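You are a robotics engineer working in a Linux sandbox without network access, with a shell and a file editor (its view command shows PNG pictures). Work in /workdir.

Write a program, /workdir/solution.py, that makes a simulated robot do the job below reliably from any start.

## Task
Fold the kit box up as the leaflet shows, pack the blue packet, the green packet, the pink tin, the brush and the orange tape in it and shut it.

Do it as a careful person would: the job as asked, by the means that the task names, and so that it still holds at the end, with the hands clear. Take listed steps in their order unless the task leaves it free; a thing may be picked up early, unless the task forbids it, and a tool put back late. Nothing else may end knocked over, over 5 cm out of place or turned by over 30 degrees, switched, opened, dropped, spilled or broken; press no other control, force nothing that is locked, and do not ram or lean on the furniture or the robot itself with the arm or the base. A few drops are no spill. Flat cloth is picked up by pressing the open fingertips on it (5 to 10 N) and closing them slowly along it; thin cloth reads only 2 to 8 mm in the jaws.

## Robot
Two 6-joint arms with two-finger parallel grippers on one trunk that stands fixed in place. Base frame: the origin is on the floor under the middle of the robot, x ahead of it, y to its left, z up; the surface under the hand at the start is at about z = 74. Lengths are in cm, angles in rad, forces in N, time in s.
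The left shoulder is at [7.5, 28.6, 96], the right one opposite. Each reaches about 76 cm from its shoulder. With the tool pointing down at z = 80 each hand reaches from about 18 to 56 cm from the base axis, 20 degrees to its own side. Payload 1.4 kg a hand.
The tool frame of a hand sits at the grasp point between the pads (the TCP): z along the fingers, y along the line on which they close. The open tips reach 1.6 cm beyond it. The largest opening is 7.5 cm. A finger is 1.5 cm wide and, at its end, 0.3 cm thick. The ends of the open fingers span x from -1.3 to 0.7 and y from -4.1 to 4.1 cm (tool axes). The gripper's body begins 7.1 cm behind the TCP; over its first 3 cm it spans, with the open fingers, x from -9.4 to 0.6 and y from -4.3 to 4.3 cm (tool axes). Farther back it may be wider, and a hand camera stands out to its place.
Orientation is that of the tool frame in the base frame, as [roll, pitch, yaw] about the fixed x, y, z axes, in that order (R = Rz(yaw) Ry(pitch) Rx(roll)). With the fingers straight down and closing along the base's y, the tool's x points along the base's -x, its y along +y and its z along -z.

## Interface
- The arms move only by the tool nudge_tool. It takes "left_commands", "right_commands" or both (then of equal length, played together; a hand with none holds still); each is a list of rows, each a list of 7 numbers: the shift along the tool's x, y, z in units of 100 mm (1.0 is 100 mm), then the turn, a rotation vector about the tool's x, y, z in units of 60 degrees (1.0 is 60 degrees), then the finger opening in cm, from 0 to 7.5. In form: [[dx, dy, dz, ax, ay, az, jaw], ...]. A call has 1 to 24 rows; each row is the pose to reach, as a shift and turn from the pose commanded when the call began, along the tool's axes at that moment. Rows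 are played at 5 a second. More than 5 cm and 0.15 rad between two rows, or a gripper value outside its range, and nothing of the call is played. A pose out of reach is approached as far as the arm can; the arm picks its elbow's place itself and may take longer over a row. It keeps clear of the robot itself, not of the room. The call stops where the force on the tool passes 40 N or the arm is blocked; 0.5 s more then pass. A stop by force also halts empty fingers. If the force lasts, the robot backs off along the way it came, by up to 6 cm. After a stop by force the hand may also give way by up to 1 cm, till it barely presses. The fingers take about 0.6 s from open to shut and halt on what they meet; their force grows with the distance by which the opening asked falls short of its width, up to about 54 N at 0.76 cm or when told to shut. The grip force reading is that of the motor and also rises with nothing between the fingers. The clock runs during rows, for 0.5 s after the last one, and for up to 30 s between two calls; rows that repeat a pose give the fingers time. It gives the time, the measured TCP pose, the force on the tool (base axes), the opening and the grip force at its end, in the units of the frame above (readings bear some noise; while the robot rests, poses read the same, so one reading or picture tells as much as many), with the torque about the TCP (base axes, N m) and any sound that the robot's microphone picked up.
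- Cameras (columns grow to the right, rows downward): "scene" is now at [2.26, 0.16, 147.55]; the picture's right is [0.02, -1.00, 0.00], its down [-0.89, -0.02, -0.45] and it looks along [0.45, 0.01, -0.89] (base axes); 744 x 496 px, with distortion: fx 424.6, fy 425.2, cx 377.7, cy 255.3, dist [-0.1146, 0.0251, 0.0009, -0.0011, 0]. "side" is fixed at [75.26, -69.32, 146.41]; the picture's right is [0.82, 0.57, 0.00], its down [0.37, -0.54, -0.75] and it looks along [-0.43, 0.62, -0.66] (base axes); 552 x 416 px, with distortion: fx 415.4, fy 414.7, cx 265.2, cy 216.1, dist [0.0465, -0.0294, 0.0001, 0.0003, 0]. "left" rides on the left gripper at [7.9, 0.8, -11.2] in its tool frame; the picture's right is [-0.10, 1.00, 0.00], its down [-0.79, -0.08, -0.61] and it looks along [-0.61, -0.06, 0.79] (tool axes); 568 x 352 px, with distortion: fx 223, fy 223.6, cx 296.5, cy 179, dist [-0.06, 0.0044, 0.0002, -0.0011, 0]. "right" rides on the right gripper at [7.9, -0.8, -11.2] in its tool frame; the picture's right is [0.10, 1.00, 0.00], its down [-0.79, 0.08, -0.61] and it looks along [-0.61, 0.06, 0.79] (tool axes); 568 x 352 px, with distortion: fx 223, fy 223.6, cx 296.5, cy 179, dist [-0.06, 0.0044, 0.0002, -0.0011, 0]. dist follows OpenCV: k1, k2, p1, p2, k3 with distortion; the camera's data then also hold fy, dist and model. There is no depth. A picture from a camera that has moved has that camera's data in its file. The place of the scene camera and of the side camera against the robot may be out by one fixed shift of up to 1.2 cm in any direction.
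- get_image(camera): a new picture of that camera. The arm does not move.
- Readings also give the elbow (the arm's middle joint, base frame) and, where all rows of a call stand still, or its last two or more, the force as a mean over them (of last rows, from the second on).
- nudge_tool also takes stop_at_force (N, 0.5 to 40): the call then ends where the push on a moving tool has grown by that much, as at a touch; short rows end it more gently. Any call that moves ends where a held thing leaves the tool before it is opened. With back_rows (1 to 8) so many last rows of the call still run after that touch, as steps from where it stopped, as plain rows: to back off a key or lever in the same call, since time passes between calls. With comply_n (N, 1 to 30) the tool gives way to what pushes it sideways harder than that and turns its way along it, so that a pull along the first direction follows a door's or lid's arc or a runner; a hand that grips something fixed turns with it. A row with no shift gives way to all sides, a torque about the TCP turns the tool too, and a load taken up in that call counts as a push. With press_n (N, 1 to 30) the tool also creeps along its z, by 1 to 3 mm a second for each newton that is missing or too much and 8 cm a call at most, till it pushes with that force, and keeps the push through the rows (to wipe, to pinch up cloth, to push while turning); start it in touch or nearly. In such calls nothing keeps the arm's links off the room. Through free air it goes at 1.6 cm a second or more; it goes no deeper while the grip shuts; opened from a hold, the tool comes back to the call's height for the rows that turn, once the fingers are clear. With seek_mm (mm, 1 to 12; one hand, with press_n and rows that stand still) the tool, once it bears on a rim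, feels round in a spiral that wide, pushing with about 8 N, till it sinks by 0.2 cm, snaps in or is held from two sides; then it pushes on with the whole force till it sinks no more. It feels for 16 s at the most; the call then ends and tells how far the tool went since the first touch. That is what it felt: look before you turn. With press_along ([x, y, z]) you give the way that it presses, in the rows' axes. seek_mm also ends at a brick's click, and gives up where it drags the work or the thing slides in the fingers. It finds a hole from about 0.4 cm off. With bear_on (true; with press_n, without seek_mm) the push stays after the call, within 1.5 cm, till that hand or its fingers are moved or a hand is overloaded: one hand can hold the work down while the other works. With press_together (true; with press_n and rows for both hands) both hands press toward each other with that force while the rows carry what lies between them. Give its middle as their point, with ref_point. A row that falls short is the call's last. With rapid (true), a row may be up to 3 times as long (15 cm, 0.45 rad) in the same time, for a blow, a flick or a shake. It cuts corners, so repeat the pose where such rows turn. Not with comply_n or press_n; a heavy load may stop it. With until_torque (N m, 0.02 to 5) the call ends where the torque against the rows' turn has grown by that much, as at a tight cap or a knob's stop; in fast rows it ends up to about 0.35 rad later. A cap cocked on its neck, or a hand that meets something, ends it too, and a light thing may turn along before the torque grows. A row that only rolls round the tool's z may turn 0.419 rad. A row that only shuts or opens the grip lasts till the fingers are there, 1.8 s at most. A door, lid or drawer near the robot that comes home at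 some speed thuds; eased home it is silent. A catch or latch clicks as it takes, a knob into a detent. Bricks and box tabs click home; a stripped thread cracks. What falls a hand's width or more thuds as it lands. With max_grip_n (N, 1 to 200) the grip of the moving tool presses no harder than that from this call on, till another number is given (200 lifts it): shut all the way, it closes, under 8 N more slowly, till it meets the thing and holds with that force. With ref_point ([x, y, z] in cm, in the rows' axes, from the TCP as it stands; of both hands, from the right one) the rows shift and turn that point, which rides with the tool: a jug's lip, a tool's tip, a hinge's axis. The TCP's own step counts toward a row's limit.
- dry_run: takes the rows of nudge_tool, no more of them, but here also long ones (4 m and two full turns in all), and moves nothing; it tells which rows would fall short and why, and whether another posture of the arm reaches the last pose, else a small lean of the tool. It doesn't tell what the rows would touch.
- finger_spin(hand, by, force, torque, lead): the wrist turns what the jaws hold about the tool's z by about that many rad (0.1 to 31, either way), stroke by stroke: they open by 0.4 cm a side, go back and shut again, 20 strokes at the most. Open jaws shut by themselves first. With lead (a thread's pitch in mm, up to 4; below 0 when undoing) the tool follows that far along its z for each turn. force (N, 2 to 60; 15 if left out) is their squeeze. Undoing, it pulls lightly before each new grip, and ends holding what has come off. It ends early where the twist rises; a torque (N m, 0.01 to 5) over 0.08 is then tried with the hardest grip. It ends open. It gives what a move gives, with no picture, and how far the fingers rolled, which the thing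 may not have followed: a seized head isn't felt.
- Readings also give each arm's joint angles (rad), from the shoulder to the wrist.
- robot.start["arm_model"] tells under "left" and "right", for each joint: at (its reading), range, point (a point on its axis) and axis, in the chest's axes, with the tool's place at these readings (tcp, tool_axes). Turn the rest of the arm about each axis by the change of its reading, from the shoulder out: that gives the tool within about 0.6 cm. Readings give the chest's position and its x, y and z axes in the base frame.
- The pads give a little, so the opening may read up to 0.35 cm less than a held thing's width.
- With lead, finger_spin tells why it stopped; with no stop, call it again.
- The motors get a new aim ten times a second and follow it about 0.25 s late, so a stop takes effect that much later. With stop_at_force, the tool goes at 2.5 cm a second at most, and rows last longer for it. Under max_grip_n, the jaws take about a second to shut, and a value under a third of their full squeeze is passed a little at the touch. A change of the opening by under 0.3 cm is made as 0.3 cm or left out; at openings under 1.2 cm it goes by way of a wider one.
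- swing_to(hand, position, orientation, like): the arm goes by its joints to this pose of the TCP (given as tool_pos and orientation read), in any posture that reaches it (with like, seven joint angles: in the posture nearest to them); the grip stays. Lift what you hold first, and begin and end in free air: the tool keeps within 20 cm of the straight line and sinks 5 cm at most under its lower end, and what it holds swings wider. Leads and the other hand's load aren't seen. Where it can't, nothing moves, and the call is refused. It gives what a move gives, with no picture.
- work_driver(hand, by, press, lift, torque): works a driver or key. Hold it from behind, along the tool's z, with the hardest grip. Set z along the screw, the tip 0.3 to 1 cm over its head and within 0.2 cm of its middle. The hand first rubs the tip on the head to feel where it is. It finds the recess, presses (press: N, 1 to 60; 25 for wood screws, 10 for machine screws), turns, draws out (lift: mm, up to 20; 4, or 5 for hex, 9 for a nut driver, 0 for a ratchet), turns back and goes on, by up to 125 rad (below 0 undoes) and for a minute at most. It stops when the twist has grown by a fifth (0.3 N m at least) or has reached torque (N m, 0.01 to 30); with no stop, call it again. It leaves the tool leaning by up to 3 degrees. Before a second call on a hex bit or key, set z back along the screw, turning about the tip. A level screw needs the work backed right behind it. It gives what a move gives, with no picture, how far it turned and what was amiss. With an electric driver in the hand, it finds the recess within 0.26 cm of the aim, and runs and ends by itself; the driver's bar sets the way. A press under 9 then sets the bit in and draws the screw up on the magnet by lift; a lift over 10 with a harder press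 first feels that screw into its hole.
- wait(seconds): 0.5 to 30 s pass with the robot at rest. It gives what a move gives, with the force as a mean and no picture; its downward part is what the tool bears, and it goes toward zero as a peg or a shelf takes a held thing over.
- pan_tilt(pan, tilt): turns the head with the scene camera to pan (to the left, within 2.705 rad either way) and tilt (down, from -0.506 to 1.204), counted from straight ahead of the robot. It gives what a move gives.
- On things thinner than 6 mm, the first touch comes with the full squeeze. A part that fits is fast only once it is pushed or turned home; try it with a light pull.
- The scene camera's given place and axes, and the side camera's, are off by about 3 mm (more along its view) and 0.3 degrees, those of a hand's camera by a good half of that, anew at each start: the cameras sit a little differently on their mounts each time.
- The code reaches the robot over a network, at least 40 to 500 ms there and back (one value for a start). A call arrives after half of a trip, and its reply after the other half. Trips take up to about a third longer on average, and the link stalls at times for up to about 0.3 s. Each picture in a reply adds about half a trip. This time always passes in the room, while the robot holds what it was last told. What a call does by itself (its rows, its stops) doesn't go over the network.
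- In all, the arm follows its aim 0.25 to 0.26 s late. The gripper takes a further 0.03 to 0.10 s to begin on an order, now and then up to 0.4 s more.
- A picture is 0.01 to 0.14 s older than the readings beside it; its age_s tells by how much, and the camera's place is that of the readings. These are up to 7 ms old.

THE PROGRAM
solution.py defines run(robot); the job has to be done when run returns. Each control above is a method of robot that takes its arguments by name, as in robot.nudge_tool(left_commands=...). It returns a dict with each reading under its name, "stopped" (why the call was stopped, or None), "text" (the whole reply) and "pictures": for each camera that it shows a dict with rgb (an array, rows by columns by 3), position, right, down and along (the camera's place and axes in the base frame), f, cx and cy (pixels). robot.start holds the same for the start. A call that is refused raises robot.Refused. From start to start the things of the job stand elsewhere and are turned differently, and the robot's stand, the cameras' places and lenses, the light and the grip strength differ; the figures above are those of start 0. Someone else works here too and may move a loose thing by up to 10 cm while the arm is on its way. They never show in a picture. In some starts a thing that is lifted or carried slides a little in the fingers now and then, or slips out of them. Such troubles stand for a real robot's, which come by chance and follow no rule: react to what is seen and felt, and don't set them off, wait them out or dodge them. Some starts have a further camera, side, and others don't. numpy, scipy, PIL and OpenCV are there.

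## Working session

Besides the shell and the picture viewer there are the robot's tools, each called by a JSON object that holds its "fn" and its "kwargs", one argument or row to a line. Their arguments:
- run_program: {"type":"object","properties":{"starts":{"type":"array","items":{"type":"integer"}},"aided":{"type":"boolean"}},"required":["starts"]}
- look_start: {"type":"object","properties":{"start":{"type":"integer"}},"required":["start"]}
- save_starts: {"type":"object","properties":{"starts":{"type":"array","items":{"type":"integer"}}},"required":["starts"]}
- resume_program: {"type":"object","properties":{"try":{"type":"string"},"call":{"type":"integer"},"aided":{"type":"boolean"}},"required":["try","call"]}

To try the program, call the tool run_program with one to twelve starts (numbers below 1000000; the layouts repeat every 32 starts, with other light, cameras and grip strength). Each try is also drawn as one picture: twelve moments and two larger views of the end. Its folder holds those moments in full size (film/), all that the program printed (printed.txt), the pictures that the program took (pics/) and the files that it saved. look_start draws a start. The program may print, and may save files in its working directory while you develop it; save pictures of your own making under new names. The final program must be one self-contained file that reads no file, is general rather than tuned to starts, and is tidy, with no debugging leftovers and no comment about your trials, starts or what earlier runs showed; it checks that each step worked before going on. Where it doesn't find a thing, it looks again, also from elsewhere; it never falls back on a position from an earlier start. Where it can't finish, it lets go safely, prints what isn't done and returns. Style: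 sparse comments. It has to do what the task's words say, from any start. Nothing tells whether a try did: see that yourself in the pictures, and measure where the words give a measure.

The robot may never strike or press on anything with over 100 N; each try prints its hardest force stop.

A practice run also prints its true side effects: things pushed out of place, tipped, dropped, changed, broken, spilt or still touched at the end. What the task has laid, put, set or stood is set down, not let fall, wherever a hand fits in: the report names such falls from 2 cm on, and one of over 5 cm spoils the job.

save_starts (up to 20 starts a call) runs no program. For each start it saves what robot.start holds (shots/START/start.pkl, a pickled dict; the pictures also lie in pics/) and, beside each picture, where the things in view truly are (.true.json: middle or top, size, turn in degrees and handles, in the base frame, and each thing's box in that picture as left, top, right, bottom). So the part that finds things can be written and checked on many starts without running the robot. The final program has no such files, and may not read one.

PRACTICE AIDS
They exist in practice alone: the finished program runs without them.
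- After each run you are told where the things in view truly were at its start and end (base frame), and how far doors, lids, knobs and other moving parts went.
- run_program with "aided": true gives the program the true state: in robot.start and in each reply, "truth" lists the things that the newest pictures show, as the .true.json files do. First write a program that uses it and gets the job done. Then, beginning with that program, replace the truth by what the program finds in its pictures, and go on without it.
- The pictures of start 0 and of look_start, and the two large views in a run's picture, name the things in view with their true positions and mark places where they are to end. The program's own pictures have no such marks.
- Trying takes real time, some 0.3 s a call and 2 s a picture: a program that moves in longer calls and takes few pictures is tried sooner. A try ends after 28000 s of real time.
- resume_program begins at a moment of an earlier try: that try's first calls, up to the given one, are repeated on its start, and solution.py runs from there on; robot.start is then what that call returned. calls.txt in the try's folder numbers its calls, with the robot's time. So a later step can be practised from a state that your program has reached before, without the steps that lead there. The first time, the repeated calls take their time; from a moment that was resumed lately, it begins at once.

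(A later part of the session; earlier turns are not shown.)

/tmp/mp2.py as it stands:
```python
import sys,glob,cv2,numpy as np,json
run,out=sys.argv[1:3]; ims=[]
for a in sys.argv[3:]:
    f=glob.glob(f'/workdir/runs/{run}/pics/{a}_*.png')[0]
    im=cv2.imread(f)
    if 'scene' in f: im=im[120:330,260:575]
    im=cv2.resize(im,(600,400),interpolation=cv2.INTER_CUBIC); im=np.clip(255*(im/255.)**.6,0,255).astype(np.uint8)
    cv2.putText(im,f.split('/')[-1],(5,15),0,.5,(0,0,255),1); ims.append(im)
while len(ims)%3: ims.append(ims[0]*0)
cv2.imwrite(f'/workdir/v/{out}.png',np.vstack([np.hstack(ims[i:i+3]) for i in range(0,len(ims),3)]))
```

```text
truly, at the start (base frame, cm): kit box middle [49.0, 2.1, 74.1], turned 0.0 degrees; blue packet middle [43.8, -23.7, 74.9], turned 153.0 degrees; kit box inside top [49.0, 2.3, 74.3], turned 0.0 degrees; green packet middle [54.8, -31.6, 74.9], turned -60.0 degrees; pink tin middle [36.9, -39.1, 74.8], turned -40.0 degrees; brush middle [50.9, 47.5, 74.9], turned 139.0 degrees; orange tape middle [29.5, 37.0, 74.9], turned -74.0 degrees; kit box left back ear middle [36.4, 13.9, 74.1], turned to 0.0 degrees (shut 90.0, open 0.0); kit box left lid wing middle [37.5, 25.5, 74.1], turned to 0.0 degrees (shut 90.0, open 0.0); kit box back wall middle [49.1, 13.9, 74.1], turned to -0.0 degrees (shut 90.0, open 0.0); kit box left side middle [36.3, 2.2, 74.1], turned to 0.0 degrees (shut 90.0, open 0.0); kit box lid middle [49.2, 25.1, 74.1], turned to 0.0 degrees (shut 90.0, open 0.0); kit box lid flap middle [49.3, 35.8, 74.1], turned to 0.0 degrees (shut 90.0, open 0.0); kit box left front ear middle [36.3, -9.5, 74.1], turned to -0.0 degrees (shut 90.0, open 0.0); kit box right back ear middle [61.8, 13.7, 74.1], turned to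 0.0 degrees (shut 90.0, open 0.0); kit box right lid wing middle [60.9, 25.3, 74.1], turned to 0.0 degrees (shut 90.0, open 0.0)
truly, at the end (base frame, cm): kit box middle [43.2, -5.0, 74.1], turned 2.0 degrees; blue packet middle [37.3, -1.0, 75.2], turned -87.0 degrees; kit box inside top [43.2, -4.8, 74.3], turned 2.0 degrees; green packet middle [47.7, -1.2, 75.2], turned 92.0 degrees; pink tin middle [46.2, -7.7, 75.1], turned 73.0 degrees; brush middle [42.6, -1.0, 75.2], turned 92.0 degrees; orange tape middle [39.2, -7.8, 75.2], turned -10.0 degrees; kit box left front ear middle [36.3, -14.0, 76.7], turned to 89.6 degrees (shut 90.0, open 0.0); kit box wall top middle [43.5, -13.8, 79.3], turned to 86.5 degrees (shut 90.0, open 0.0); kit box front wall middle [43.5, -14.1, 76.7], turned to 89.5 degrees (shut 90.0, open 0.0); kit box inner wall middle [43.5, -13.4, 76.8], turned to 93.0 degrees (shut 90.0, open 0.0); kit box lid flap middle [43.5, -13.0, 76.6], turned to 85.4 degrees (shut 90.0, open 0.0); kit box left side middle [33.1, -5.3, 76.7], turned to 89.6 degrees (shut 90.0, open 0.0); kit box left lid wing middle [33.5, -4.9, 77.0], turned to 89.3 degrees (shut 90.0, open 0.0)
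truly, parts that move: kit box left back ear turns from 90 (shut) to 0 (open) degrees: 0 at the start, -39.7 to 162.2 on the way, 89.8 at the end; kit box left lid wing turns from 90 (shut) to 0 (open) degrees: 0 at the start, 0 to 172 on the way, 89.3 at the end; kit box back wall turns from 90 (shut) to 0 (open) degrees: -0 at the start, -3.6 to 90.5 on the way, 87.7 at the end; kit box left side turns from 90 (shut) to 0 (open) degrees: 0 at the start, 0 to 150.9 on the way, 89.6 at the end; kit box lid turns from 90 (shut) to 0 (open) degrees: 0 at the start, -0.4 to 94.5 on the way, 94 at the end; kit box lid flap turns from 90 (shut) to 0 (open) degrees: 0 at the start, 0 to 122 on the way, 85.4 at the end; kit box left front ear turns from 90 (shut) to 0 (open) degrees: -0 at the start, -39.7 to 166.9 on the way, 89.6 at the end; kit box right back ear turns from 90 (shut) to 0 (open) degrees: 0 at the start, -30.1 to 167.4 on the way, 89.8 at the end
folding the wing-: the panel is not between the fingers
The box is folded, packed and shut.

start 224: the program ran to its end; ended at 1372 s after 684 calls; force stops 1, the hardest at 40 N; side effects: none; picture: runs/147_start224/film.png
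truly, at the start (base frame, cm): kit box middle [44.8, -12.1, 74.1], turned 9.0 degrees; blue packet middle [28.8, -43.8, 74.9], turned 140.0 degrees; kit box inside top [44.8, -11.9, 74.3], turned 9.0 degrees; green packet middle [37.6, -42.0, 74.9], turned -88.0 degrees; pink tin middle [48.6, -38.5, 74.8], turned 44.0 degrees; brush middle [38.9, 34.0, 74.9], turned 154.0 degrees; orange tape middle [38.5, 49.4, 74.9], turned 96.0 degrees; kit box left front ear middle [34.1, -25.6, 74.1], turned to -0.0 degrees (shut 90.0, open 0.0); kit box left side middle [32.3, -14.0, 74.1], turned to 0.0 degrees (shut 90.0, open 0.0); kit box front wall middle [46.6, -23.6, 74.1], turned to -0.0 degrees (shut 90.0, open 0.0); kit box wall top middle [47.1, -26.5, 74.1], turned to -0.0 degrees (shut 90.0, open 0.0); kit box inner wall middle [47.5, -29.3, 74.1], turned to -0.0 degrees (shut 90.0, open 0.0); kit box lid flap middle [39.7, 21.2, 74.1], turned to 0.0 degrees (shut 90.0, open 0.0); kit box left back ear middle [30.5, -2.5, 74.1], turned to 0.0 degrees (shut 90.0, open 0.0); kit box back wall middle [43.0, -0.5, 74.1], turned to -0.0 degrees (shut 90.0, open 0.0); kit box right front ear middle [59.2, -21.7, 74.1], turned to -0.0 degrees (shut 90.0, open 0.0)
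truly, at the end (base frame, cm): kit box middle [42.6, -7.4, 74.1], turned 2.0 degrees; blue packet middle [36.5, -4.3, 75.2], turned -88.0 degrees; kit box inside top [42.6, -7.3, 74.3], turned 2.0 degrees; green packet middle [47.3, -3.5, 75.2], turned 92.0 degrees; pink tin middle [45.8, -10.6, 75.1], turned 153.0 degrees; brush middle [41.7, -3.9, 75.2], turned 91.0 degrees; orange tape middle [38.4, -11.2, 75.2], turned -90.0 degrees; kit box left front ear middle [35.7, -16.6, 76.7], turned to 89.6 degrees (shut 90.0, open 0.0); kit box wall top middle [42.9, -16.3, 79.2], turned to 92.4 degrees (shut 90.0, open 0.0); kit box front wall middle [42.9, -16.6, 76.7], turned to 89.5 degrees (shut 90.0, open 0.0); kit box inner wall middle [42.9, -15.9, 76.7], turned to 88.1 degrees (shut 90.0, open 0.0); kit box lid flap middle [42.9, -15.5, 76.5], turned to 83.8 degrees (shut 90.0, open 0.0); kit box left side middle [32.4, -7.8, 76.7], turned to 89.6 degrees (shut 90.0, open 0.0); kit box left lid wing middle [32.8, -7.4, 76.9], turned to 89.5 degrees (shut 90.0, open 0.0); kit box right front ear middle [50.2, -16.0, 76.7], turned to 89.6 degrees (shut 90.0, open 0.0); kit box lid middle [42.5, -6.7, 78.9], turned to 94.5 degrees (shut 90.0, open 0.0)
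truly, parts that move: kit box left front ear turns from 90 (shut) to 0 (open) degrees: -0 at the start, -43.1 to 168.3 on the way, 89.6 at the end; kit box left side turns from 90 (shut) to 0 (open) degrees: 0 at the start, 0 to 151.9 on the way, 89.6 at the end; kit box front wall turns from 90 (shut) to 0 (open) degrees: -0 at the start, -0.2 to 91.4 on the way, 89.5 at the end; kit box wall top turns from 90 (shut) to 0 (open) degrees: -0 at the start, -1.2 to 92.4 on the way, 92.4 at the end; kit box inner wall turns from 90 (shut) to 0 (open) degrees: -0 at the start, -0.1 to 123.2 on the way, 88.1 at the end; kit box lid flap turns from 90 (shut) to 0 (open) degrees: 0 at the start, 0 to 120.7 on the way, 83.8 at the end; kit box left back ear turns from 90 (shut) to 0 (open) degrees: 0 at the start, -43 to 162 on the way, 89.8 at the end; kit box back wall turns from 90 (shut) to 0 (open) degrees: -0 at the start, -4.1 to 90.5 on the way, 87.7 at the end
folding the wing-: the left arm stopped in row 1 (left hand): the force on the tool passed its limit at 40 N (the readings are from after the stop); the commanded pose is now the measured one
The box is folded, packed and shut.

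start 225: the program ran to its end; ended at 1615 s after 758 calls; force stops 0; side effects: none; picture: runs/147_start225/film.png
truly, at the start (base frame, cm): kit box middle [44.6, -15.5, 74.1], turned 18.0 degrees; blue packet middle [29.3, -46.2, 74.9], turned 70.0 degrees; kit box inside top [44.5, -15.3, 74.3], turned 18.0 degrees; green packet middle [43.1, -52.0, 74.9], turned 75.0 degrees; pink tin middle [47.4, -41.3, 74.8], turned -176.0 degrees; brush middle [63.3, 35.3, 74.9], turned 104.0 degrees; orange tape middle [30.4, 41.8, 74.9], turned -122.0 degrees; kit box left front ear middle [36.1, -30.6, 74.1], turned to -0.0 degrees (shut 90.0, open 0.0); kit box left side middle [32.5, -19.4, 74.1], turned to 0.0 degrees (shut 90.0, open 0.0); kit box left lid wing middle [26.3, 3.0, 74.1], turned to 0.0 degrees (shut 90.0, open 0.0); kit box left back ear middle [28.9, -8.3, 74.1], turned to 0.0 degrees (shut 90.0, open 0.0); kit box front wall middle [48.2, -26.6, 74.1], turned to -0.0 degrees (shut 90.0, open 0.0); kit box lid middle [37.5, 6.3, 74.1], turned to 0.0 degrees (shut 90.0, open 0.0); kit box wall top middle [49.1, -29.4, 74.1], turned to -0.0 degrees (shut 90.0, open 0.0); kit box back wall middle [41.0, -4.3, 74.1], turned to -0.0 degrees (shut 90.0, open 0.0); kit box inner wall middle [50.0, -32.1, 74.1], turned to -0.0 degrees (shut 90.0, open 0.0)
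truly, at the end (base frame, cm): kit box middle [41.9, -4.5, 74.1], turned 3.0 degrees; blue packet middle [36.0, -1.5, 75.2], turned -87.0 degrees; kit box inside top [41.9, -4.3, 74.3], turned 3.0 degrees; green packet middle [46.3, -0.5, 75.2], turned -88.0 degrees; pink tin middle [44.9, -7.0, 75.1], turned -73.0 degrees; brush middle [41.4, -0.6, 75.2], turned -87.0 degrees; orange tape middle [37.5, -8.5, 75.2], turned 98.0 degrees; kit box left front ear middle [35.2, -13.8, 76.7], turned to 89.6 degrees (shut 90.0, open 0.0); kit box wall top middle [42.4, -13.4, 79.3], turned to 86.9 degrees (shut 90.0, open 0.0); kit box front wall middle [42.4, -13.7, 76.7], turned to 89.5 degrees (shut 90.0, open 0.0); kit box inner wall middle [42.4, -13.0, 76.8], turned to 92.9 degrees (shut 90.0, open 0.0); kit box lid flap middle [42.3, -12.5, 76.6], turned to 85.1 degrees (shut 90.0, open 0.0); kit box left side middle [31.7, -5.1, 76.7], turned to 89.6 degrees (shut 90.0, open 0.0); kit box left lid wing middle [32.2, -4.6, 77.0], turned to 89.7 degrees (shut 90.0, open 0.0)
truly, parts that move: kit box left front ear turns from 90 (shut) to 0 (open) degrees: -0 at the start, -45.7 to 168.1 on the way, 89.6 at the end; kit box left side turns from 90 (shut) to 0 (open) degrees: 0 at the start, 0 to 152.7 on the way, 89.6 at the end; kit box left lid wing turns from 90 (shut) to 0 (open) degrees: 0 at the start, 0 to 172 on the way, 89.7 at the end; kit box left back ear turns from 90 (shut) to 0 (open) degrees: 0 at the start, -45.7 to 168.1 on the way, 89.8 at the end; kit box front wall turns from 90 (shut) to 0 (open) degrees: -0 at the start, -0.9 to 90.7 on the way, 89.5 at the end; kit box lid turns from 90 (shut) to 0 (open) degrees: 0 at the start, -0.3 to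 94.5 on the way, 94.1 at the end; kit box wall top turns from 90 (shut) to 0 (open) degrees: -0 at the start, -1.8 to 88.8 on the way, 86.9 at the end; kit box back wall turns from 90 (shut) to 0 (open) degrees: -0 at the start, -1.2 to 90.5 on the way, 87.7 at the end
folding the side-: the right arm stopped in row 10 (right hand): the held thing left the tool; the commanded pose is now the measured one
rolling the front wall over: the left arm fell short
folding the wing-: the panel is not between the fingers
The box is folded, packed and shut.

start 226: the program ran to its end; ended at 1588 s after 710 calls; force stops 2, the hardest at 40 N; side effects: none; picture: runs/147_start226/film.png
truly, at the start (base frame, cm): kit box middle [47.6, -2.0, 74.1], turned -12.0 degrees; blue packet middle [62.6, -43.4, 74.9], turned -2.0 degrees; kit box inside top [47.6, -1.8, 74.3], turned -12.0 degrees; green packet middle [55.2, -33.0, 74.9], turned -62.0 degrees; pink tin middle [64.6, -27.5, 74.8], turned 5.0 degrees; brush middle [47.6, 49.9, 74.9], turned 17.0 degrees; orange tape middle [41.3, 35.8, 74.9], turned 69.0 degrees; kit box left back ear middle [37.6, 12.1, 74.1], turned to 0.0 degrees (shut 90.0, open 0.0); kit box left lid wing middle [41.1, 23.2, 74.1], turned to 0.0 degrees (shut 90.0, open 0.0); kit box left side middle [35.2, 0.7, 74.1], turned to 0.0 degrees (shut 90.0, open 0.0); kit box back wall middle [50.1, 9.5, 74.1], turned to -0.0 degrees (shut 90.0, open 0.0); kit box lid middle [52.4, 20.4, 74.1], turned to 0.0 degrees (shut 90.0, open 0.0); kit box left front ear middle [32.7, -10.8, 74.1], turned to -0.0 degrees (shut 90.0, open 0.0); kit box lid flap middle [54.7, 30.9, 74.1], turned to 0.0 degrees (shut 90.0, open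 0.0); kit box front wall middle [45.1, -13.4, 74.1], turned to -0.0 degrees (shut 90.0, open 0.0); clamp bar middle [60.0, -74.0, 74.5], turned 0.0 degrees
truly, at the end (base frame, cm): kit box middle [42.2, -3.9, 74.1], turned 1.0 degrees; blue packet middle [36.2, 0.0, 75.2], turned 92.0 degrees; kit box inside top [42.2, -3.7, 74.3], turned 1.0 degrees; green packet middle [46.5, 0.1, 75.2], turned 92.0 degrees; pink tin middle [45.2, -6.5, 75.1], turned 85.0 degrees; brush middle [41.8, -0.3, 75.2], turned -90.0 degrees; orange tape middle [38.0, -7.2, 75.2], turned -112.0 degrees; kit box left front ear middle [35.1, -12.9, 76.7], turned to 89.6 degrees (shut 90.0, open 0.0); kit box wall top middle [42.4, -12.7, 79.3], turned to 87.4 degrees (shut 90.0, open 0.0); kit box front wall middle [42.4, -13.1, 76.7], turned to 89.5 degrees (shut 90.0, open 0.0); kit box inner wall middle [42.4, -12.4, 76.8], turned to 91.9 degrees (shut 90.0, open 0.0); kit box lid flap middle [42.4, -11.9, 76.7], turned to 85.8 degrees (shut 90.0, open 0.0); kit box left back ear middle [34.7, 4.8, 76.7], turned to 89.4 degrees (shut 90.0, open 0.0); kit box left side middle [32.0, -4.1, 76.7], turned to 89.6 degrees (shut 90.0, open 0.0)
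truly, parts that move: kit box left back ear turns from 90 (shut) to 0 (open) degrees: 0 at the start, -21.7 to 166.8 on the way, 89.4 at the end; kit box left lid wing turns from 90 (shut) to 0 (open) degrees: 0 at the start, 0 to 172 on the way, 89.8 at the end; kit box left side turns from 90 (shut) to 0 (open) degrees: 0 at the start, 0 to 146.9 on the way, 89.6 at the end; kit box back wall turns from 90 (shut) to 0 (open) degrees: -0 at the start, -1.2 to 90.5 on the way, 87.7 at the end; kit box lid turns from 90 (shut) to 0 (open) degrees: 0 at the start, -2.3 to 94.5 on the way, 93.9 at the end; kit box left front ear turns from 90 (shut) to 0 (open) degrees: -0 at the start, -21.6 to 168.7 on the way, 89.6 at the end; kit box lid flap turns from 90 (shut) to 0 (open) degrees: 0 at the start, 0 to 125.5 on the way, 85.8 at the end; kit box front wall turns from 90 (shut) to 0 (open) degrees: -0 at the start, -0.9 to 91.2 on the way, 89.5 at the end
folding the wing-: the left arm stopped in row 1 (left hand): the force on the tool passed its limit at 40 N (the readings are from after the stop); the commanded pose is now the measured one
folding the wing-: the left arm stopped in row 1 (left hand): the force on the tool passed its limit at 40 N (the readings are from after the stop); the commanded pose is now the measured one
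The box is folded, packed and shut.

start 227: the program ran to its end; ended at 1564 s after 712 calls; force stops 1, the hardest at 40 N; side effects: none; picture: runs/147_start227/film.png
truly, at the start (base frame, cm): kit box middle [44.7, 6.4, 74.1], turned 29.0 degrees; blue packet middle [58.7, -17.8, 74.9], turned 159.0 degrees; kit box inside top [44.7, 6.5, 74.3], turned 29.0 degrees; green packet middle [40.0, -28.0, 74.9], turned 11.0 degrees; pink tin middle [49.2, -23.2, 74.8], turned -157.0 degrees; brush middle [38.1, 48.6, 74.9], turned 140.0 degrees; orange tape middle [46.8, 42.7, 74.9], turned -171.0 degrees; kit box left front ear middle [39.3, -10.0, 74.1], turned to -0.0 degrees (shut 90.0, open 0.0); kit box left side middle [33.6, 0.2, 74.1], turned to 0.0 degrees (shut 90.0, open 0.0); kit box lid middle [33.7, 26.5, 74.1], turned to 0.0 degrees (shut 90.0, open 0.0); kit box back wall middle [39.1, 16.6, 74.1], turned to -0.0 degrees (shut 90.0, open 0.0); kit box left lid wing middle [23.3, 21.1, 74.1], turned to 0.0 degrees (shut 90.0, open 0.0); kit box front wall middle [50.4, -3.9, 74.1], turned to -0.0 degrees (shut 90.0, open 0.0); kit box wall top middle [51.8, -6.4, 74.1], turned to -0.0 degrees (shut 90.0, open 0.0); kit box left back ear middle [28.0, 10.5, 74.1], turned to 0.0 degrees (shut 90.0, open 0.0); kit box lid flap middle [28.5, 35.9, 74.1], turned to 0.0 degrees (shut 90.0, open 0.0)
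truly, at the end (base frame, cm): kit box middle [43.1, -1.0, 74.1], turned 6.0 degrees; blue packet middle [37.1, 2.0, 75.2], turned -84.0 degrees; kit box inside top [43.1, -0.9, 74.3], turned 6.0 degrees; green packet middle [47.3, 3.2, 75.2], turned 97.0 degrees; pink tin middle [46.6, -4.1, 75.1], turned -65.0 degrees; brush middle [42.1, 2.4, 75.2], turned 96.0 degrees; orange tape middle [38.8, -4.9, 75.2], turned 54.0 degrees; kit box left front ear middle [36.9, -10.6, 76.7], turned to 89.6 degrees (shut 90.0, open 0.0); kit box wall top middle [44.1, -9.8, 79.3], turned to 86.3 degrees (shut 90.0, open 0.0); kit box front wall middle [44.1, -10.2, 76.7], turned to 89.5 degrees (shut 90.0, open 0.0); kit box left back ear middle [34.9, 7.0, 76.7], turned to 89.4 degrees (shut 90.0, open 0.0); kit box inner wall middle [44.0, -9.5, 76.8], turned to 92.9 degrees (shut 90.0, open 0.0); kit box lid flap middle [44.0, -9.0, 76.7], turned to 86.1 degrees (shut 90.0, open 0.0)
truly, parts that move: kit box left front ear turns from 90 (shut) to 0 (open) degrees: -0 at the start, -45.1 to 168.3 on the way, 89.6 at the end; kit box left side turns from 90 (shut) to 0 (open) degrees: 0 at the start, 0 to 152.5 on the way, 89.6 at the end; kit box lid turns from 90 (shut) to 0 (open) degrees: 0 at the start, -1.7 to 94.5 on the way, 93.7 at the end; kit box back wall turns from 90 (shut) to 0 (open) degrees: -0 at the start, -1.5 to 90.5 on the way, 87.7 at the end; kit box left lid wing turns from 90 (shut) to 0 (open) degrees: 0 at the start, 0 to 172 on the way, 89.2 at the end; kit box front wall turns from 90 (shut) to 0 (open) degrees: -0 at the start, -0.9 to 91 on the way, 89.5 at the end; kit box wall top turns from 90 (shut) to 0 (open) degrees: -0 at the start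, -2.4 to 87.7 on the way, 86.3 at the end; kit box left back ear turns from 90 (shut) to 0 (open) degrees: 0 at the start, -45 to 168.3 on the way, 89.4 at the end
folding the side-: the left arm stopped in row 1 (left hand): the force on the tool passed its limit at 40 N (the readings are from after the stop); the commanded pose is now the measured one
folding the wing-: the left arm stopped in row 7 (left hand): the held thing left the tool; the commanded pose is now the measured one
The box is folded, packed and shut.

start 228: the program ran to its end; ended at 1117 s after 562 calls; force stops 1, the hardest at 40 N; side effects: none; picture: runs/147_start228/film.png
truly, at the start (base frame, cm): kit box middle [47.6, -4.0, 74.1], turned 2.0 degrees; blue packet middle [66.5, -30.0, 74.9], turned -73.0 degrees; kit box inside top [47.6, -3.8, 74.3], turned 2.0 degrees; green packet middle [56.8, -35.4, 74.9], turned 11.0 degrees; pink tin middle [48.4, -46.1, 74.8], turned 81.0 degrees; brush middle [48.3, 37.9, 74.9], turned 5.0 degrees; orange tape middle [63.0, 34.1, 74.9], turned -2.0 degrees; kit box left front ear middle [35.3, -16.1, 74.1], turned to -0.0 degrees (shut 90.0, open 0.0); kit box inner wall middle [48.1, -21.5, 74.1], turned to -0.0 degrees (shut 90.0, open 0.0); kit box wall top middle [48.0, -18.6, 74.1], turned to -0.0 degrees (shut 90.0, open 0.0); kit box front wall middle [48.0, -15.7, 74.1], turned to -0.0 degrees (shut 90.0, open 0.0); kit box left side middle [34.9, -4.3, 74.1], turned to 0.0 degrees (shut 90.0, open 0.0); kit box right front ear middle [60.6, -15.4, 74.1], turned to -0.0 degrees (shut 90.0, open 0.0); kit box lid flap middle [46.7, 29.7, 74.1], turned to 0.0 degrees (shut 90.0, open 0.0); kit box left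 back ear middle [34.6, 7.3, 74.1], turned to 0.0 degrees (shut 90.0, open 0.0); kit box left lid wing middle [35.3, 18.9, 74.1], turned to 0.0 degrees (shut 90.0, open 0.0)
truly, at the end (base frame, cm): kit box middle [42.6, -1.4, 74.2], turned -2.0 degrees; blue packet middle [66.5, -30.0, 74.9], turned -73.0 degrees; kit box inside top [42.6, -1.3, 74.3], turned -2.0 degrees; green packet middle [56.8, -35.4, 74.9], turned 11.0 degrees; pink tin middle [48.4, -46.1, 74.8], turned 81.0 degrees; brush middle [47.5, 40.5, 74.9], turned -5.0 degrees; orange tape middle [63.5, 34.5, 74.9], turned 1.0 degrees; kit box left lid wing middle [31.6, 22.2, 74.2], turned to 0.1 degrees (shut 90.0, open 0.0); kit box lid flap middle [43.6, 32.2, 74.2], turned to 0.1 degrees (shut 90.0, open 0.0); kit box inner wall middle [42.2, -13.5, 81.5], turned to 37.0 degrees (shut 90.0, open 0.0); kit box wall top middle [42.2, -13.5, 78.7], turned to 0.8 degrees (shut 90.0, open 0.0); kit box lid middle [43.3, 21.5, 74.1], turned to 0.0 degrees (shut 90.0, open 0.0); kit box left front ear middle [34.0, -10.0, 77.6], turned to 88.8 degrees (shut 90.0, open 0.0); kit box front wall middle [42.3, -12.0, 76.3], turned to 57.0 degrees (shut 90.0, open 0.0); kit box left back ear middle [34.4, 7.8, 77.6], turned to 87.5 degrees (shut 90.0, open 0.0)
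truly, parts that move: kit box left front ear turns from 90 (shut) to 0 (open) degrees: -0 at the start, -19 to 167 on the way, 88.8 at the end; kit box inner wall turns from 90 (shut) to 0 (open) degrees: -0 at the start, -0.2 to 113.4 on the way, 37 at the end; kit box wall top turns from 90 (shut) to 0 (open) degrees: -0 at the start, -4.5 to 14.2 on the way, 0.8 at the end; kit box front wall turns from 90 (shut) to 0 (open) degrees: -0 at the start, -1.2 to 103.8 on the way, 57 at the end; kit box left side turns from 90 (shut) to 0 (open) degrees: 0 at the start, 0 to 146.1 on the way, 68.6 at the end; kit box right front ear turns from 90 (shut) to 0 (open) degrees: -0 at the start, -27.3 to 150.3 on the way, 84 at the end; kit box lid flap turns from 90 (shut) to 0 (open) degrees: 0 at the start, 0 to 0.1 on the way, 0.1 at the end; kit box left back ear turns from 90 (shut) to 0 (open) degrees: 0 at the start, -19.1 to 166.6 on the way, 87.5 at the end
rolling the front wall over: the right arm stopped in row 14 (right hand): the force on the tool passed its limit at 40 N (the readings are from after the stop); the commanded pose is now the measured one
Stopped: rolling the front wall over is not done. Not done: rolling the front wall over; folding the lid's wings and flap; packing; shutting the lid.

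start 229: the program ran to its end; ended at 1736 s after 848 calls; force stops 0; side effects: none; picture: runs/147_start229/film.png
truly, at the start (base frame, cm): kit box middle [44.1, 7.2, 74.1], turned -14.0 degrees; blue packet middle [37.6, -19.5, 74.9], turned -119.0 degrees; kit box inside top [44.1, 7.3, 74.3], turned -14.0 degrees; green packet middle [41.9, -31.1, 74.9], turned -155.0 degrees; pink tin middle [65.2, -8.7, 74.8], turned -3.0 degrees; brush middle [66.2, 45.7, 74.9], turned -129.0 degrees; orange tape middle [53.4, 49.8, 74.9], turned 22.0 degrees; kit box left lid wing middle [38.3, 32.6, 74.1], turned to 0.0 degrees (shut 90.0, open 0.0); clamp bar middle [60.0, -64.0, 74.5], turned 0.0 degrees; kit box lid flap middle [52.2, 39.9, 74.1], turned to 0.0 degrees (shut 90.0, open 0.0); kit box left back ear middle [34.5, 21.6, 74.1], turned to 0.0 degrees (shut 90.0, open 0.0); kit box lid middle [49.6, 29.4, 74.1], turned to 0.0 degrees (shut 90.0, open 0.0); purple swatch middle [51.0, -81.0, 74.4], turned -90.0 degrees; kit box inner wall middle [39.9, -9.8, 74.1], turned to -0.0 degrees (shut 90.0, open 0.0)
truly, at the end (base frame, cm): kit box middle [40.3, -3.3, 74.1], turned 18.0 degrees; blue packet middle [33.9, -1.8, 75.2], turned -70.0 degrees; kit box inside top [40.3, -3.1, 74.3], turned 18.0 degrees; green packet middle [44.0, 1.5, 75.2], turned -71.0 degrees; brush middle [38.7, -0.1, 75.2], turned 107.0 degrees; orange tape middle [36.8, -7.8, 75.2], turned -67.0 degrees; kit box left front ear middle [36.2, -13.9, 76.7], turned to 89.6 degrees (shut 90.0, open 0.0); kit box wall top middle [43.1, -11.7, 79.3], turned to 86.6 degrees (shut 90.0, open 0.0); kit box front wall middle [43.2, -12.0, 76.7], turned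 to 89.5 degrees (shut 90.0, open 0.0); kit box left side middle [30.7, -6.4, 76.7], turned to 89.6 degrees (shut 90.0, open 0.0); kit box inner wall middle [43.0, -11.4, 76.8], turned to 93.9 degrees (shut 90.0, open 0.0); kit box left lid wing middle [30.9, -5.9, 76.9], turned to 89.0 degrees (shut 90.0, open 0.0); kit box lid flap middle [42.8, -11.0, 76.5], turned to 84.0 degrees (shut 90.0, open 0.0); kit box lid middle [40.1, -2.6, 78.9], turned to 94.3 degrees (shut 90.0, open 0.0)
truly, parts that move: kit box left lid wing turns from 90 (shut) to 0 (open) degrees: 0 at the start, 0 to 172 on the way, 89 at the end; kit box lid flap turns from 90 (shut) to 0 (open) degrees: 0 at the start, 0 to 117.7 on the way, 84 at the end; kit box left back ear turns from 90 (shut) to 0 (open) degrees: 0 at the start, -76.2 to 168.9 on the way, 89.5 at the end; kit box lid turns from 90 (shut) to 0 (open) degrees: 0 at the start, -0.3 to 94.5 on the way, 94.3 at the end; kit box inner wall turns from 90 (shut) to 0 (open) degrees: -0 at the start, -0.4 to 123.5 on the way, 93.9 at the end; kit box left side turns from 90 (shut) to 0 (open) degrees: 0 at the start, 0 to 160.8 on the way, 89.6 at the end; kit box back wall turns from 90 (shut) to 0 (open) degrees: -0 at the start, -3.1 to 90.5 on the way, 87.7 at the end; kit box wall top turns from 90 (shut) to 0 (open) degrees: -0 at the start, -3.4 to 86.6 on the way, 86.6 at the end
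rolling the front wall over: the right arm fell short
packing the green packet: missed the green packet
packing the pink tin: the pink tin is not under the hand
The box is folded, packed and shut.

start 230: the program ran to its end; ended at 1509 s after 740 calls; force stops 0; side effects: none; picture: runs/147_start230/film.png
truly, at the start (base frame, cm): kit box middle [44.1, -13.2, 74.1], turned 11.0 degrees; blue packet middle [47.0, -42.8, 74.9], turned 25.0 degrees; kit box inside top [44.1, -13.0, 74.3], turned 11.0 degrees; green packet middle [54.1, -53.3, 74.9], turned 97.0 degrees; pink tin middle [66.6, -28.3, 74.8], turned -65.0 degrees; brush middle [40.7, 30.8, 74.9], turned 32.0 degrees; orange tape middle [44.0, 40.1, 74.9], turned -26.0 degrees; kit box left front ear middle [33.8, -27.1, 74.1], turned to -0.0 degrees (shut 90.0, open 0.0); kit box left side middle [31.6, -15.5, 74.1], turned to 0.0 degrees (shut 90.0, open 0.0); kit box front wall middle [46.3, -24.7, 74.1], turned to -0.0 degrees (shut 90.0, open 0.0); kit box wall top middle [46.8, -27.5, 74.1], turned to -0.0 degrees (shut 90.0, open 0.0); kit box inner wall middle [47.4, -30.3, 74.1], turned to -0.0 degrees (shut 90.0, open 0.0); kit box left back ear middle [29.5, -4.0, 74.1], turned to 0.0 degrees (shut 90.0, open 0.0); kit box back wall middle [42.0, -1.6, 74.1], turned to -0.0 degrees (shut 90.0, open 0.0); kit box lid flap middle [37.9, 19.9, 74.1], turned to 0.0 degrees (shut 90.0, open 0.0); kit box right front ear middle [58.8, -22.4, 74.1], turned to -0.0 degrees (shut 90.0, open 0.0)
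truly, at the end (base frame, cm): kit box middle [44.2, -3.7, 74.1], turned 6.0 degrees; blue packet middle [38.0, -0.3, 75.2], turned 98.0 degrees; kit box inside top [44.2, -3.5, 74.3], turned 6.0 degrees; green packet middle [48.5, 0.8, 75.2], turned -84.0 degrees; pink tin middle [47.8, -6.5, 75.1], turned 34.0 degrees; brush middle [43.4, 0.1, 75.2], turned -84.0 degrees; kit box left front ear middle [37.9, -13.2, 76.7], turned to 89.6 degrees (shut 90.0, open 0.0); kit box wall top middle [45.1, -12.5, 79.3], turned to 86.6 degrees (shut 90.0, open 0.0); kit box front wall middle [45.1, -12.8, 76.7], turned to 89.5 degrees (shut 90.0, open 0.0); kit box inner wall middle [45.1, -12.1, 76.8], turned to 92.9 degrees (shut 90.0, open 0.0); kit box lid flap middle [45.0, -11.7, 76.6], turned to 85.4 degrees (shut 90.0, open 0.0); kit box left side middle [34.1, -4.7, 76.7], turned to 89.6 degrees (shut 90.0, open 0.0); kit box left lid wing middle [34.5, -4.3, 77.0], turned to 89.7 degrees (shut 90.0, open 0.0)
truly, parts that move: kit box left front ear turns from 90 (shut) to 0 (open) degrees: -0 at the start, -20.5 to 168.3 on the way, 89.6 at the end; kit box left side turns from 90 (shut) to 0 (open) degrees: 0 at the start, 0 to 146.6 on the way, 89.6 at the end; kit box front wall turns from 90 (shut) to 0 (open) degrees: -0 at the start, -0.3 to 92.3 on the way, 89.5 at the end; kit box wall top turns from 90 (shut) to 0 (open) degrees: -0 at the start, -1 to 87.7 on the way, 86.6 at the end; kit box inner wall turns from 90 (shut) to 0 (open) degrees: -0 at the start, -0.1 to 122.5 on the way, 92.9 at the end; kit box left back ear turns from 90 (shut) to 0 (open) degrees: 0 at the start, -20.7 to 168.1 on the way, 89.8 at the end; kit box back wall turns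 from 90 (shut) to 0 (open) degrees: -0 at the start, -2.1 to 90.5 on the way, 87.7 at the end; kit box lid flap turns from 90 (shut) to 0 (open) degrees: 0 at the start, 0 to 122.2 on the way, 85.4 at the end
lifting the inner wall: the right arm fell short
The box is folded, packed and shut.

start 231: the program ran to its end; ended at 1801 s after 807 calls; force stops 0; side effects: none; picture: runs/147_start231/film.png
truly, at the start (base frame, cm): kit box middle [50.3, -6.7, 74.1], turned 18.0 degrees; blue packet middle [41.4, -34.5, 74.9], turned 156.0 degrees; kit box inside top [50.3, -6.6, 74.3], turned 18.0 degrees; green packet middle [66.1, -29.0, 74.9], turned 42.0 degrees; pink tin middle [67.9, -40.1, 74.8], turned 129.0 degrees; brush middle [48.4, 43.9, 74.9], turned -131.0 degrees; orange tape middle [65.0, 32.8, 74.9], turned 135.0 degrees; kit box lid flap middle [40.0, 25.3, 74.1], turned to 0.0 degrees (shut 90.0, open 0.0); kit box left front ear middle [41.8, -21.8, 74.1], turned to -0.0 degrees (shut 90.0, open 0.0); kit box lid middle [43.3, 15.1, 74.1], turned to -0.0 degrees (shut 90.0, open 0.0); kit box right lid wing middle [54.3, 19.0, 74.1], turned to 0.0 degrees (shut 90.0, open 0.0); kit box left lid wing middle [32.0, 11.8, 74.1], turned to 0.0 degrees (shut 90.0, open 0.0)
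truly, at the end (base frame, cm): kit box middle [45.4, -3.3, 74.1], turned 3.0 degrees; blue packet middle [39.5, 0.4, 75.2], turned 94.0 degrees; kit box inside top [45.4, -3.1, 74.3], turned 3.0 degrees; green packet middle [49.6, 1.5, 75.2], turned 93.0 degrees; pink tin middle [48.6, -6.1, 75.1], turned -144.0 degrees; brush middle [45.1, 0.3, 75.2], turned 93.0 degrees; orange tape middle [41.4, -6.5, 75.2], turned 49.0 degrees; kit box left front ear middle [38.6, -12.5, 76.7], turned to 89.6 degrees (shut 90.0, open 0.0); kit box wall top middle [45.9, -12.1, 79.3], turned to 87.6 degrees (shut 90.0, open 0.0); kit box left back ear middle [37.7, 5.2, 76.7], turned to 89.5 degrees (shut 90.0, open 0.0); kit box front wall middle [45.9, -12.4, 76.7], turned to 89.5 degrees (shut 90.0, open 0.0)
truly, parts that move: kit box lid flap turns from 90 (shut) to 0 (open) degrees: 0 at the start, 0 to 119.1 on the way, 84.3 at the end; kit box left front ear turns from 90 (shut) to 0 (open) degrees: -0 at the start, -12.3 to 168 on the way, 89.6 at the end; kit box lid turns from 90 (shut) to 0 (open) degrees: -0 at the start, -1.7 to 94.5 on the way, 94.2 at the end; kit box right lid wing turns from 90 (shut) to 0 (open) degrees: 0 at the start, 0 to 172 on the way, 93 at the end; kit box left lid wing turns from 90 (shut) to 0 (open) degrees: 0 at the start, 0 to 172 on the way, 89.9 at the end; kit box left side turns from 90 (shut) to 0 (open) degrees: 0 at the start, 0 to 143.5 on the way, 89.6 at the end; kit box back wall turns from 90 (shut) to 0 (open) degrees: -0 at the start, -2.8 to 90.5 on the way, 87.7 at the end; kit box right back ear turns from 90 (shut) to 0 (open) degrees: 0 at the start, -36 to 160.1 on the way, 89.7 at the end
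folding the wing-: the panel is not between the fingers
The box is folded, packed and shut.
```

```bash
cd /workdir; cat /tmp/ends.py; python3 /tmp/ends.py 147; for s in 222 229 230; do ls runs/147_start$s/pics | grep png | sort -n | tail -32 | tr '\n' ' '; echo; done; ls runs/147_start228/pics | grep png | sort -n | tail -100 | tr '\n' ' '
```

```text
import sys,glob,cv2,numpy as np
ims=[]
for d in sorted(glob.glob(f'/workdir/runs/{sys.argv[1]}_start*')):
    im=cv2.imread(sorted(glob.glob(d+'/film/*.png'))[-1]); h,w=im.shape[:2]
    im=cv2.resize(im[int(.12*h):int(.72*h),int(.2*w):int(.8*w)],(450,300),interpolation=cv2.INTER_AREA)
    cv2.putText(im,d.split('start')[-1],(5,20),0,.7,(0,0,255),2); ims.append(im)
while len(ims)%4: ims.append(ims[0]*0)
cv2.imwrite('/workdir/v/a.png',np.vstack([np.hstack(ims[i:i+4]) for i in range(0,len(ims),4)]))
646_scene.png 647_right.png 651_scene.png 652_right.png 655_scene.png 656_left.png 662_scene.png 663_left.png 667_scene.png 668_left.png 670_scene.png 671_left.png 677_scene.png 678_left.png 682_scene.png 683_left.png 685_scene.png 686_left.png 691_scene.png 692_right.png 697_scene.png 698_right.png 701_scene.png 702_right.png 710_scene.png 711_left.png 716_scene.png 717_right.png 738_scene.png 740_scene.png 741_left.png 751_scene.png 
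765_right.png 769_scene.png 770_left.png 776_scene.png 778_scene.png 779_left.png 785_scene.png 786_left.png 790_scene.png 791_left.png 793_scene.png 794_left.png 800_scene.png 801_left.png 805_scene.png 806_left.png 810_scene.png 811_right.png 816_scene.png 817_left.png 822_scene.png 823_left.png 826_scene.png 827_left.png 835_scene.png 836_right.png 841_scene.png 842_left.png 862_scene.png 864_scene.png 865_right.png 874_scene.png 
657_scene.png 658_right.png 662_scene.png 663_right.png 666_scene.png 667_left.png 673_scene.png 674_left.png 678_scene.png 679_left.png 682_scene.png 683_left.png 689_scene.png 690_left.png 694_scene.png 695_left.png 698_scene.png 699_right.png 704_scene.png 705_left.png 710_scene.png 711_left.png 714_scene.png 715_left.png 723_scene.png 724_right.png 729_scene.png 730_left.png 752_scene.png 754_scene.png 755_right.png 763_scene.png 
278_left.png 283_scene.png 284_left.png 288_scene.png 289_left.png 295_scene.png 296_left.png 300_scene.png 301_right.png 304_scene.png 305_left.png 311_scene.png 312_left.png 316_scene.png 317_left.png 320_scene.png 321_right.png 327_scene.png 328_right.png 333_scene.png 334_left.png 340_scene.png 341_left.png 343_scene.png 344_left.png 347_scene.png 348_right.png 354_scene.png 355_right.png 359_scene.png 360_right.png 367_scene.png 368_right.png 372_scene.png 373_left.png 376_scene.png 377_right.png 390_scene.png 391_right.png 393_scene.png 394_right.png 404_scene.png 405_right.png 407_scene.png 408_right.png 417_scene.png 418_right.png 420_scene.png 421_right.png 428_scene.png 429_right.png 431_scene.png 432_right.png 439_scene.png 440_right.png 442_scene.png 443_right.png 450_scene.png 451_right.png 453_scene.png 454_right.png 461_scene.png 462_right.png 464_scene.png 465_right.png 474_scene.png 475_right.png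 477_scene.png 478_right.png 492_scene.png 494_scene.png 495_left.png 498_scene.png 499_right.png 506_scene.png 507_right.png 509_scene.png 510_right.png 517_scene.png 518_right.png 522_scene.png 523_left.png 530_scene.png 531_left.png 534_scene.png 535_left.png 538_scene.png 539_right.png 546_scene.png 547_right.png 549_scene.png 550_right.png 557_scene.png 558_right.png 562_scene.png 563_left.png 566_scene.png 567_right.png 576_scene.png 577_right.png 
```

View /workdir/v/a.png

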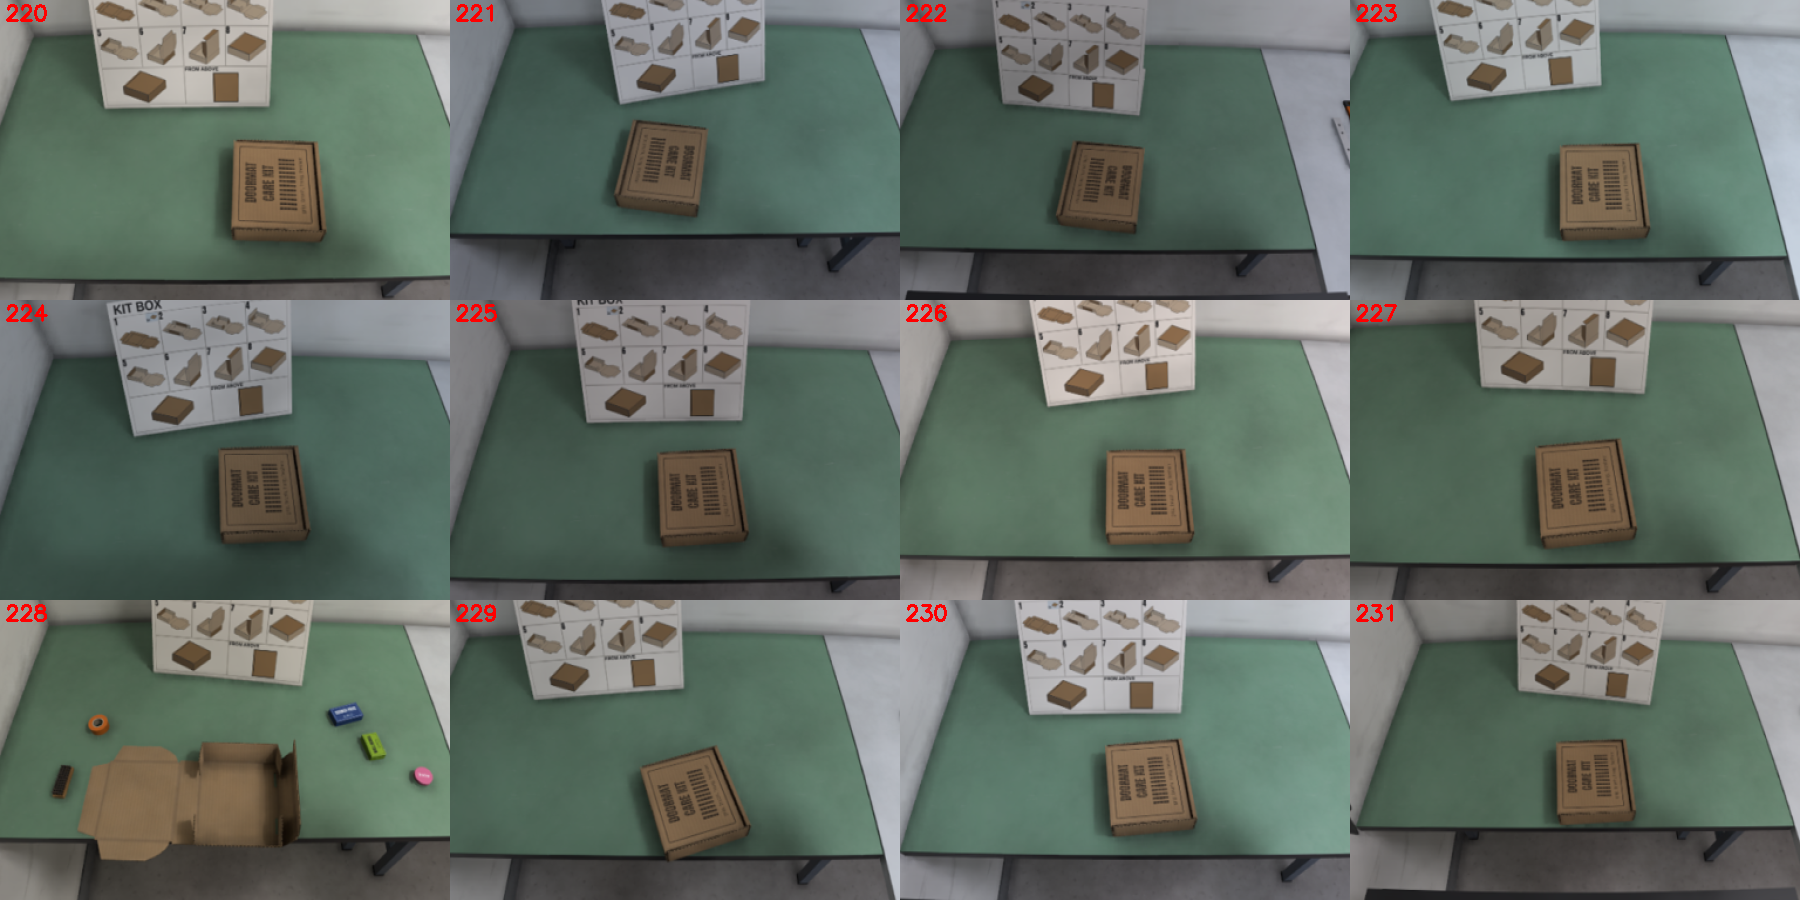

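View /workdir/runs/147_start228/film.png

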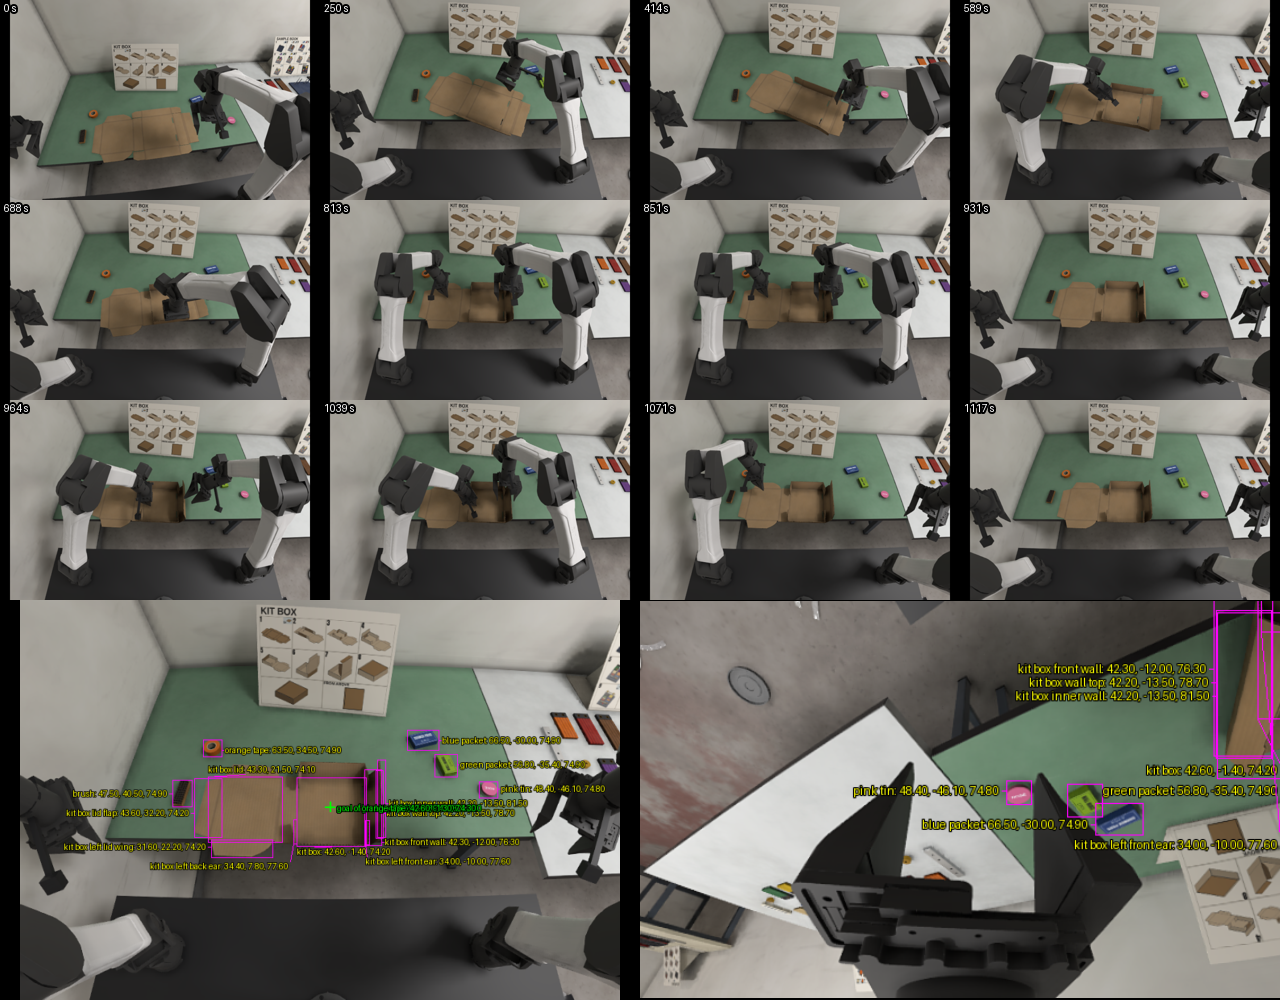

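```bash
cd /workdir; python3 - <<'E'
import cv2,glob,numpy as np
ims=[]
for s,ns in ((222,(697,701,710)),(229,(816,826,835)),(230,(704,714,723))):
    for n in ns:
        f=glob.glob(f'runs/147_start{s}/pics/{n}_*.png')[0]; im=cv2.imread(f)[120:360,200:560]
        im=cv2.resize(im,(600,400),interpolation=cv2.INTER_CUBIC); im=np.clip(255*(im/255.)**.65,0,255).astype(np.uint8); cv2.putText(im,f'{s} {n}',(5,15),0,.5,(0,0,255),1); ims.append(im)
cv2.imwrite('v/a.png',np.vstack([np.hstack(ims[i:i+3]) for i in range(0,9,3)]))
E
python3 /tmp/mp2.py 147_start228 b 343 354 367 368 377 391 394 405 408 418 429 492
```

```text
(no output)
```

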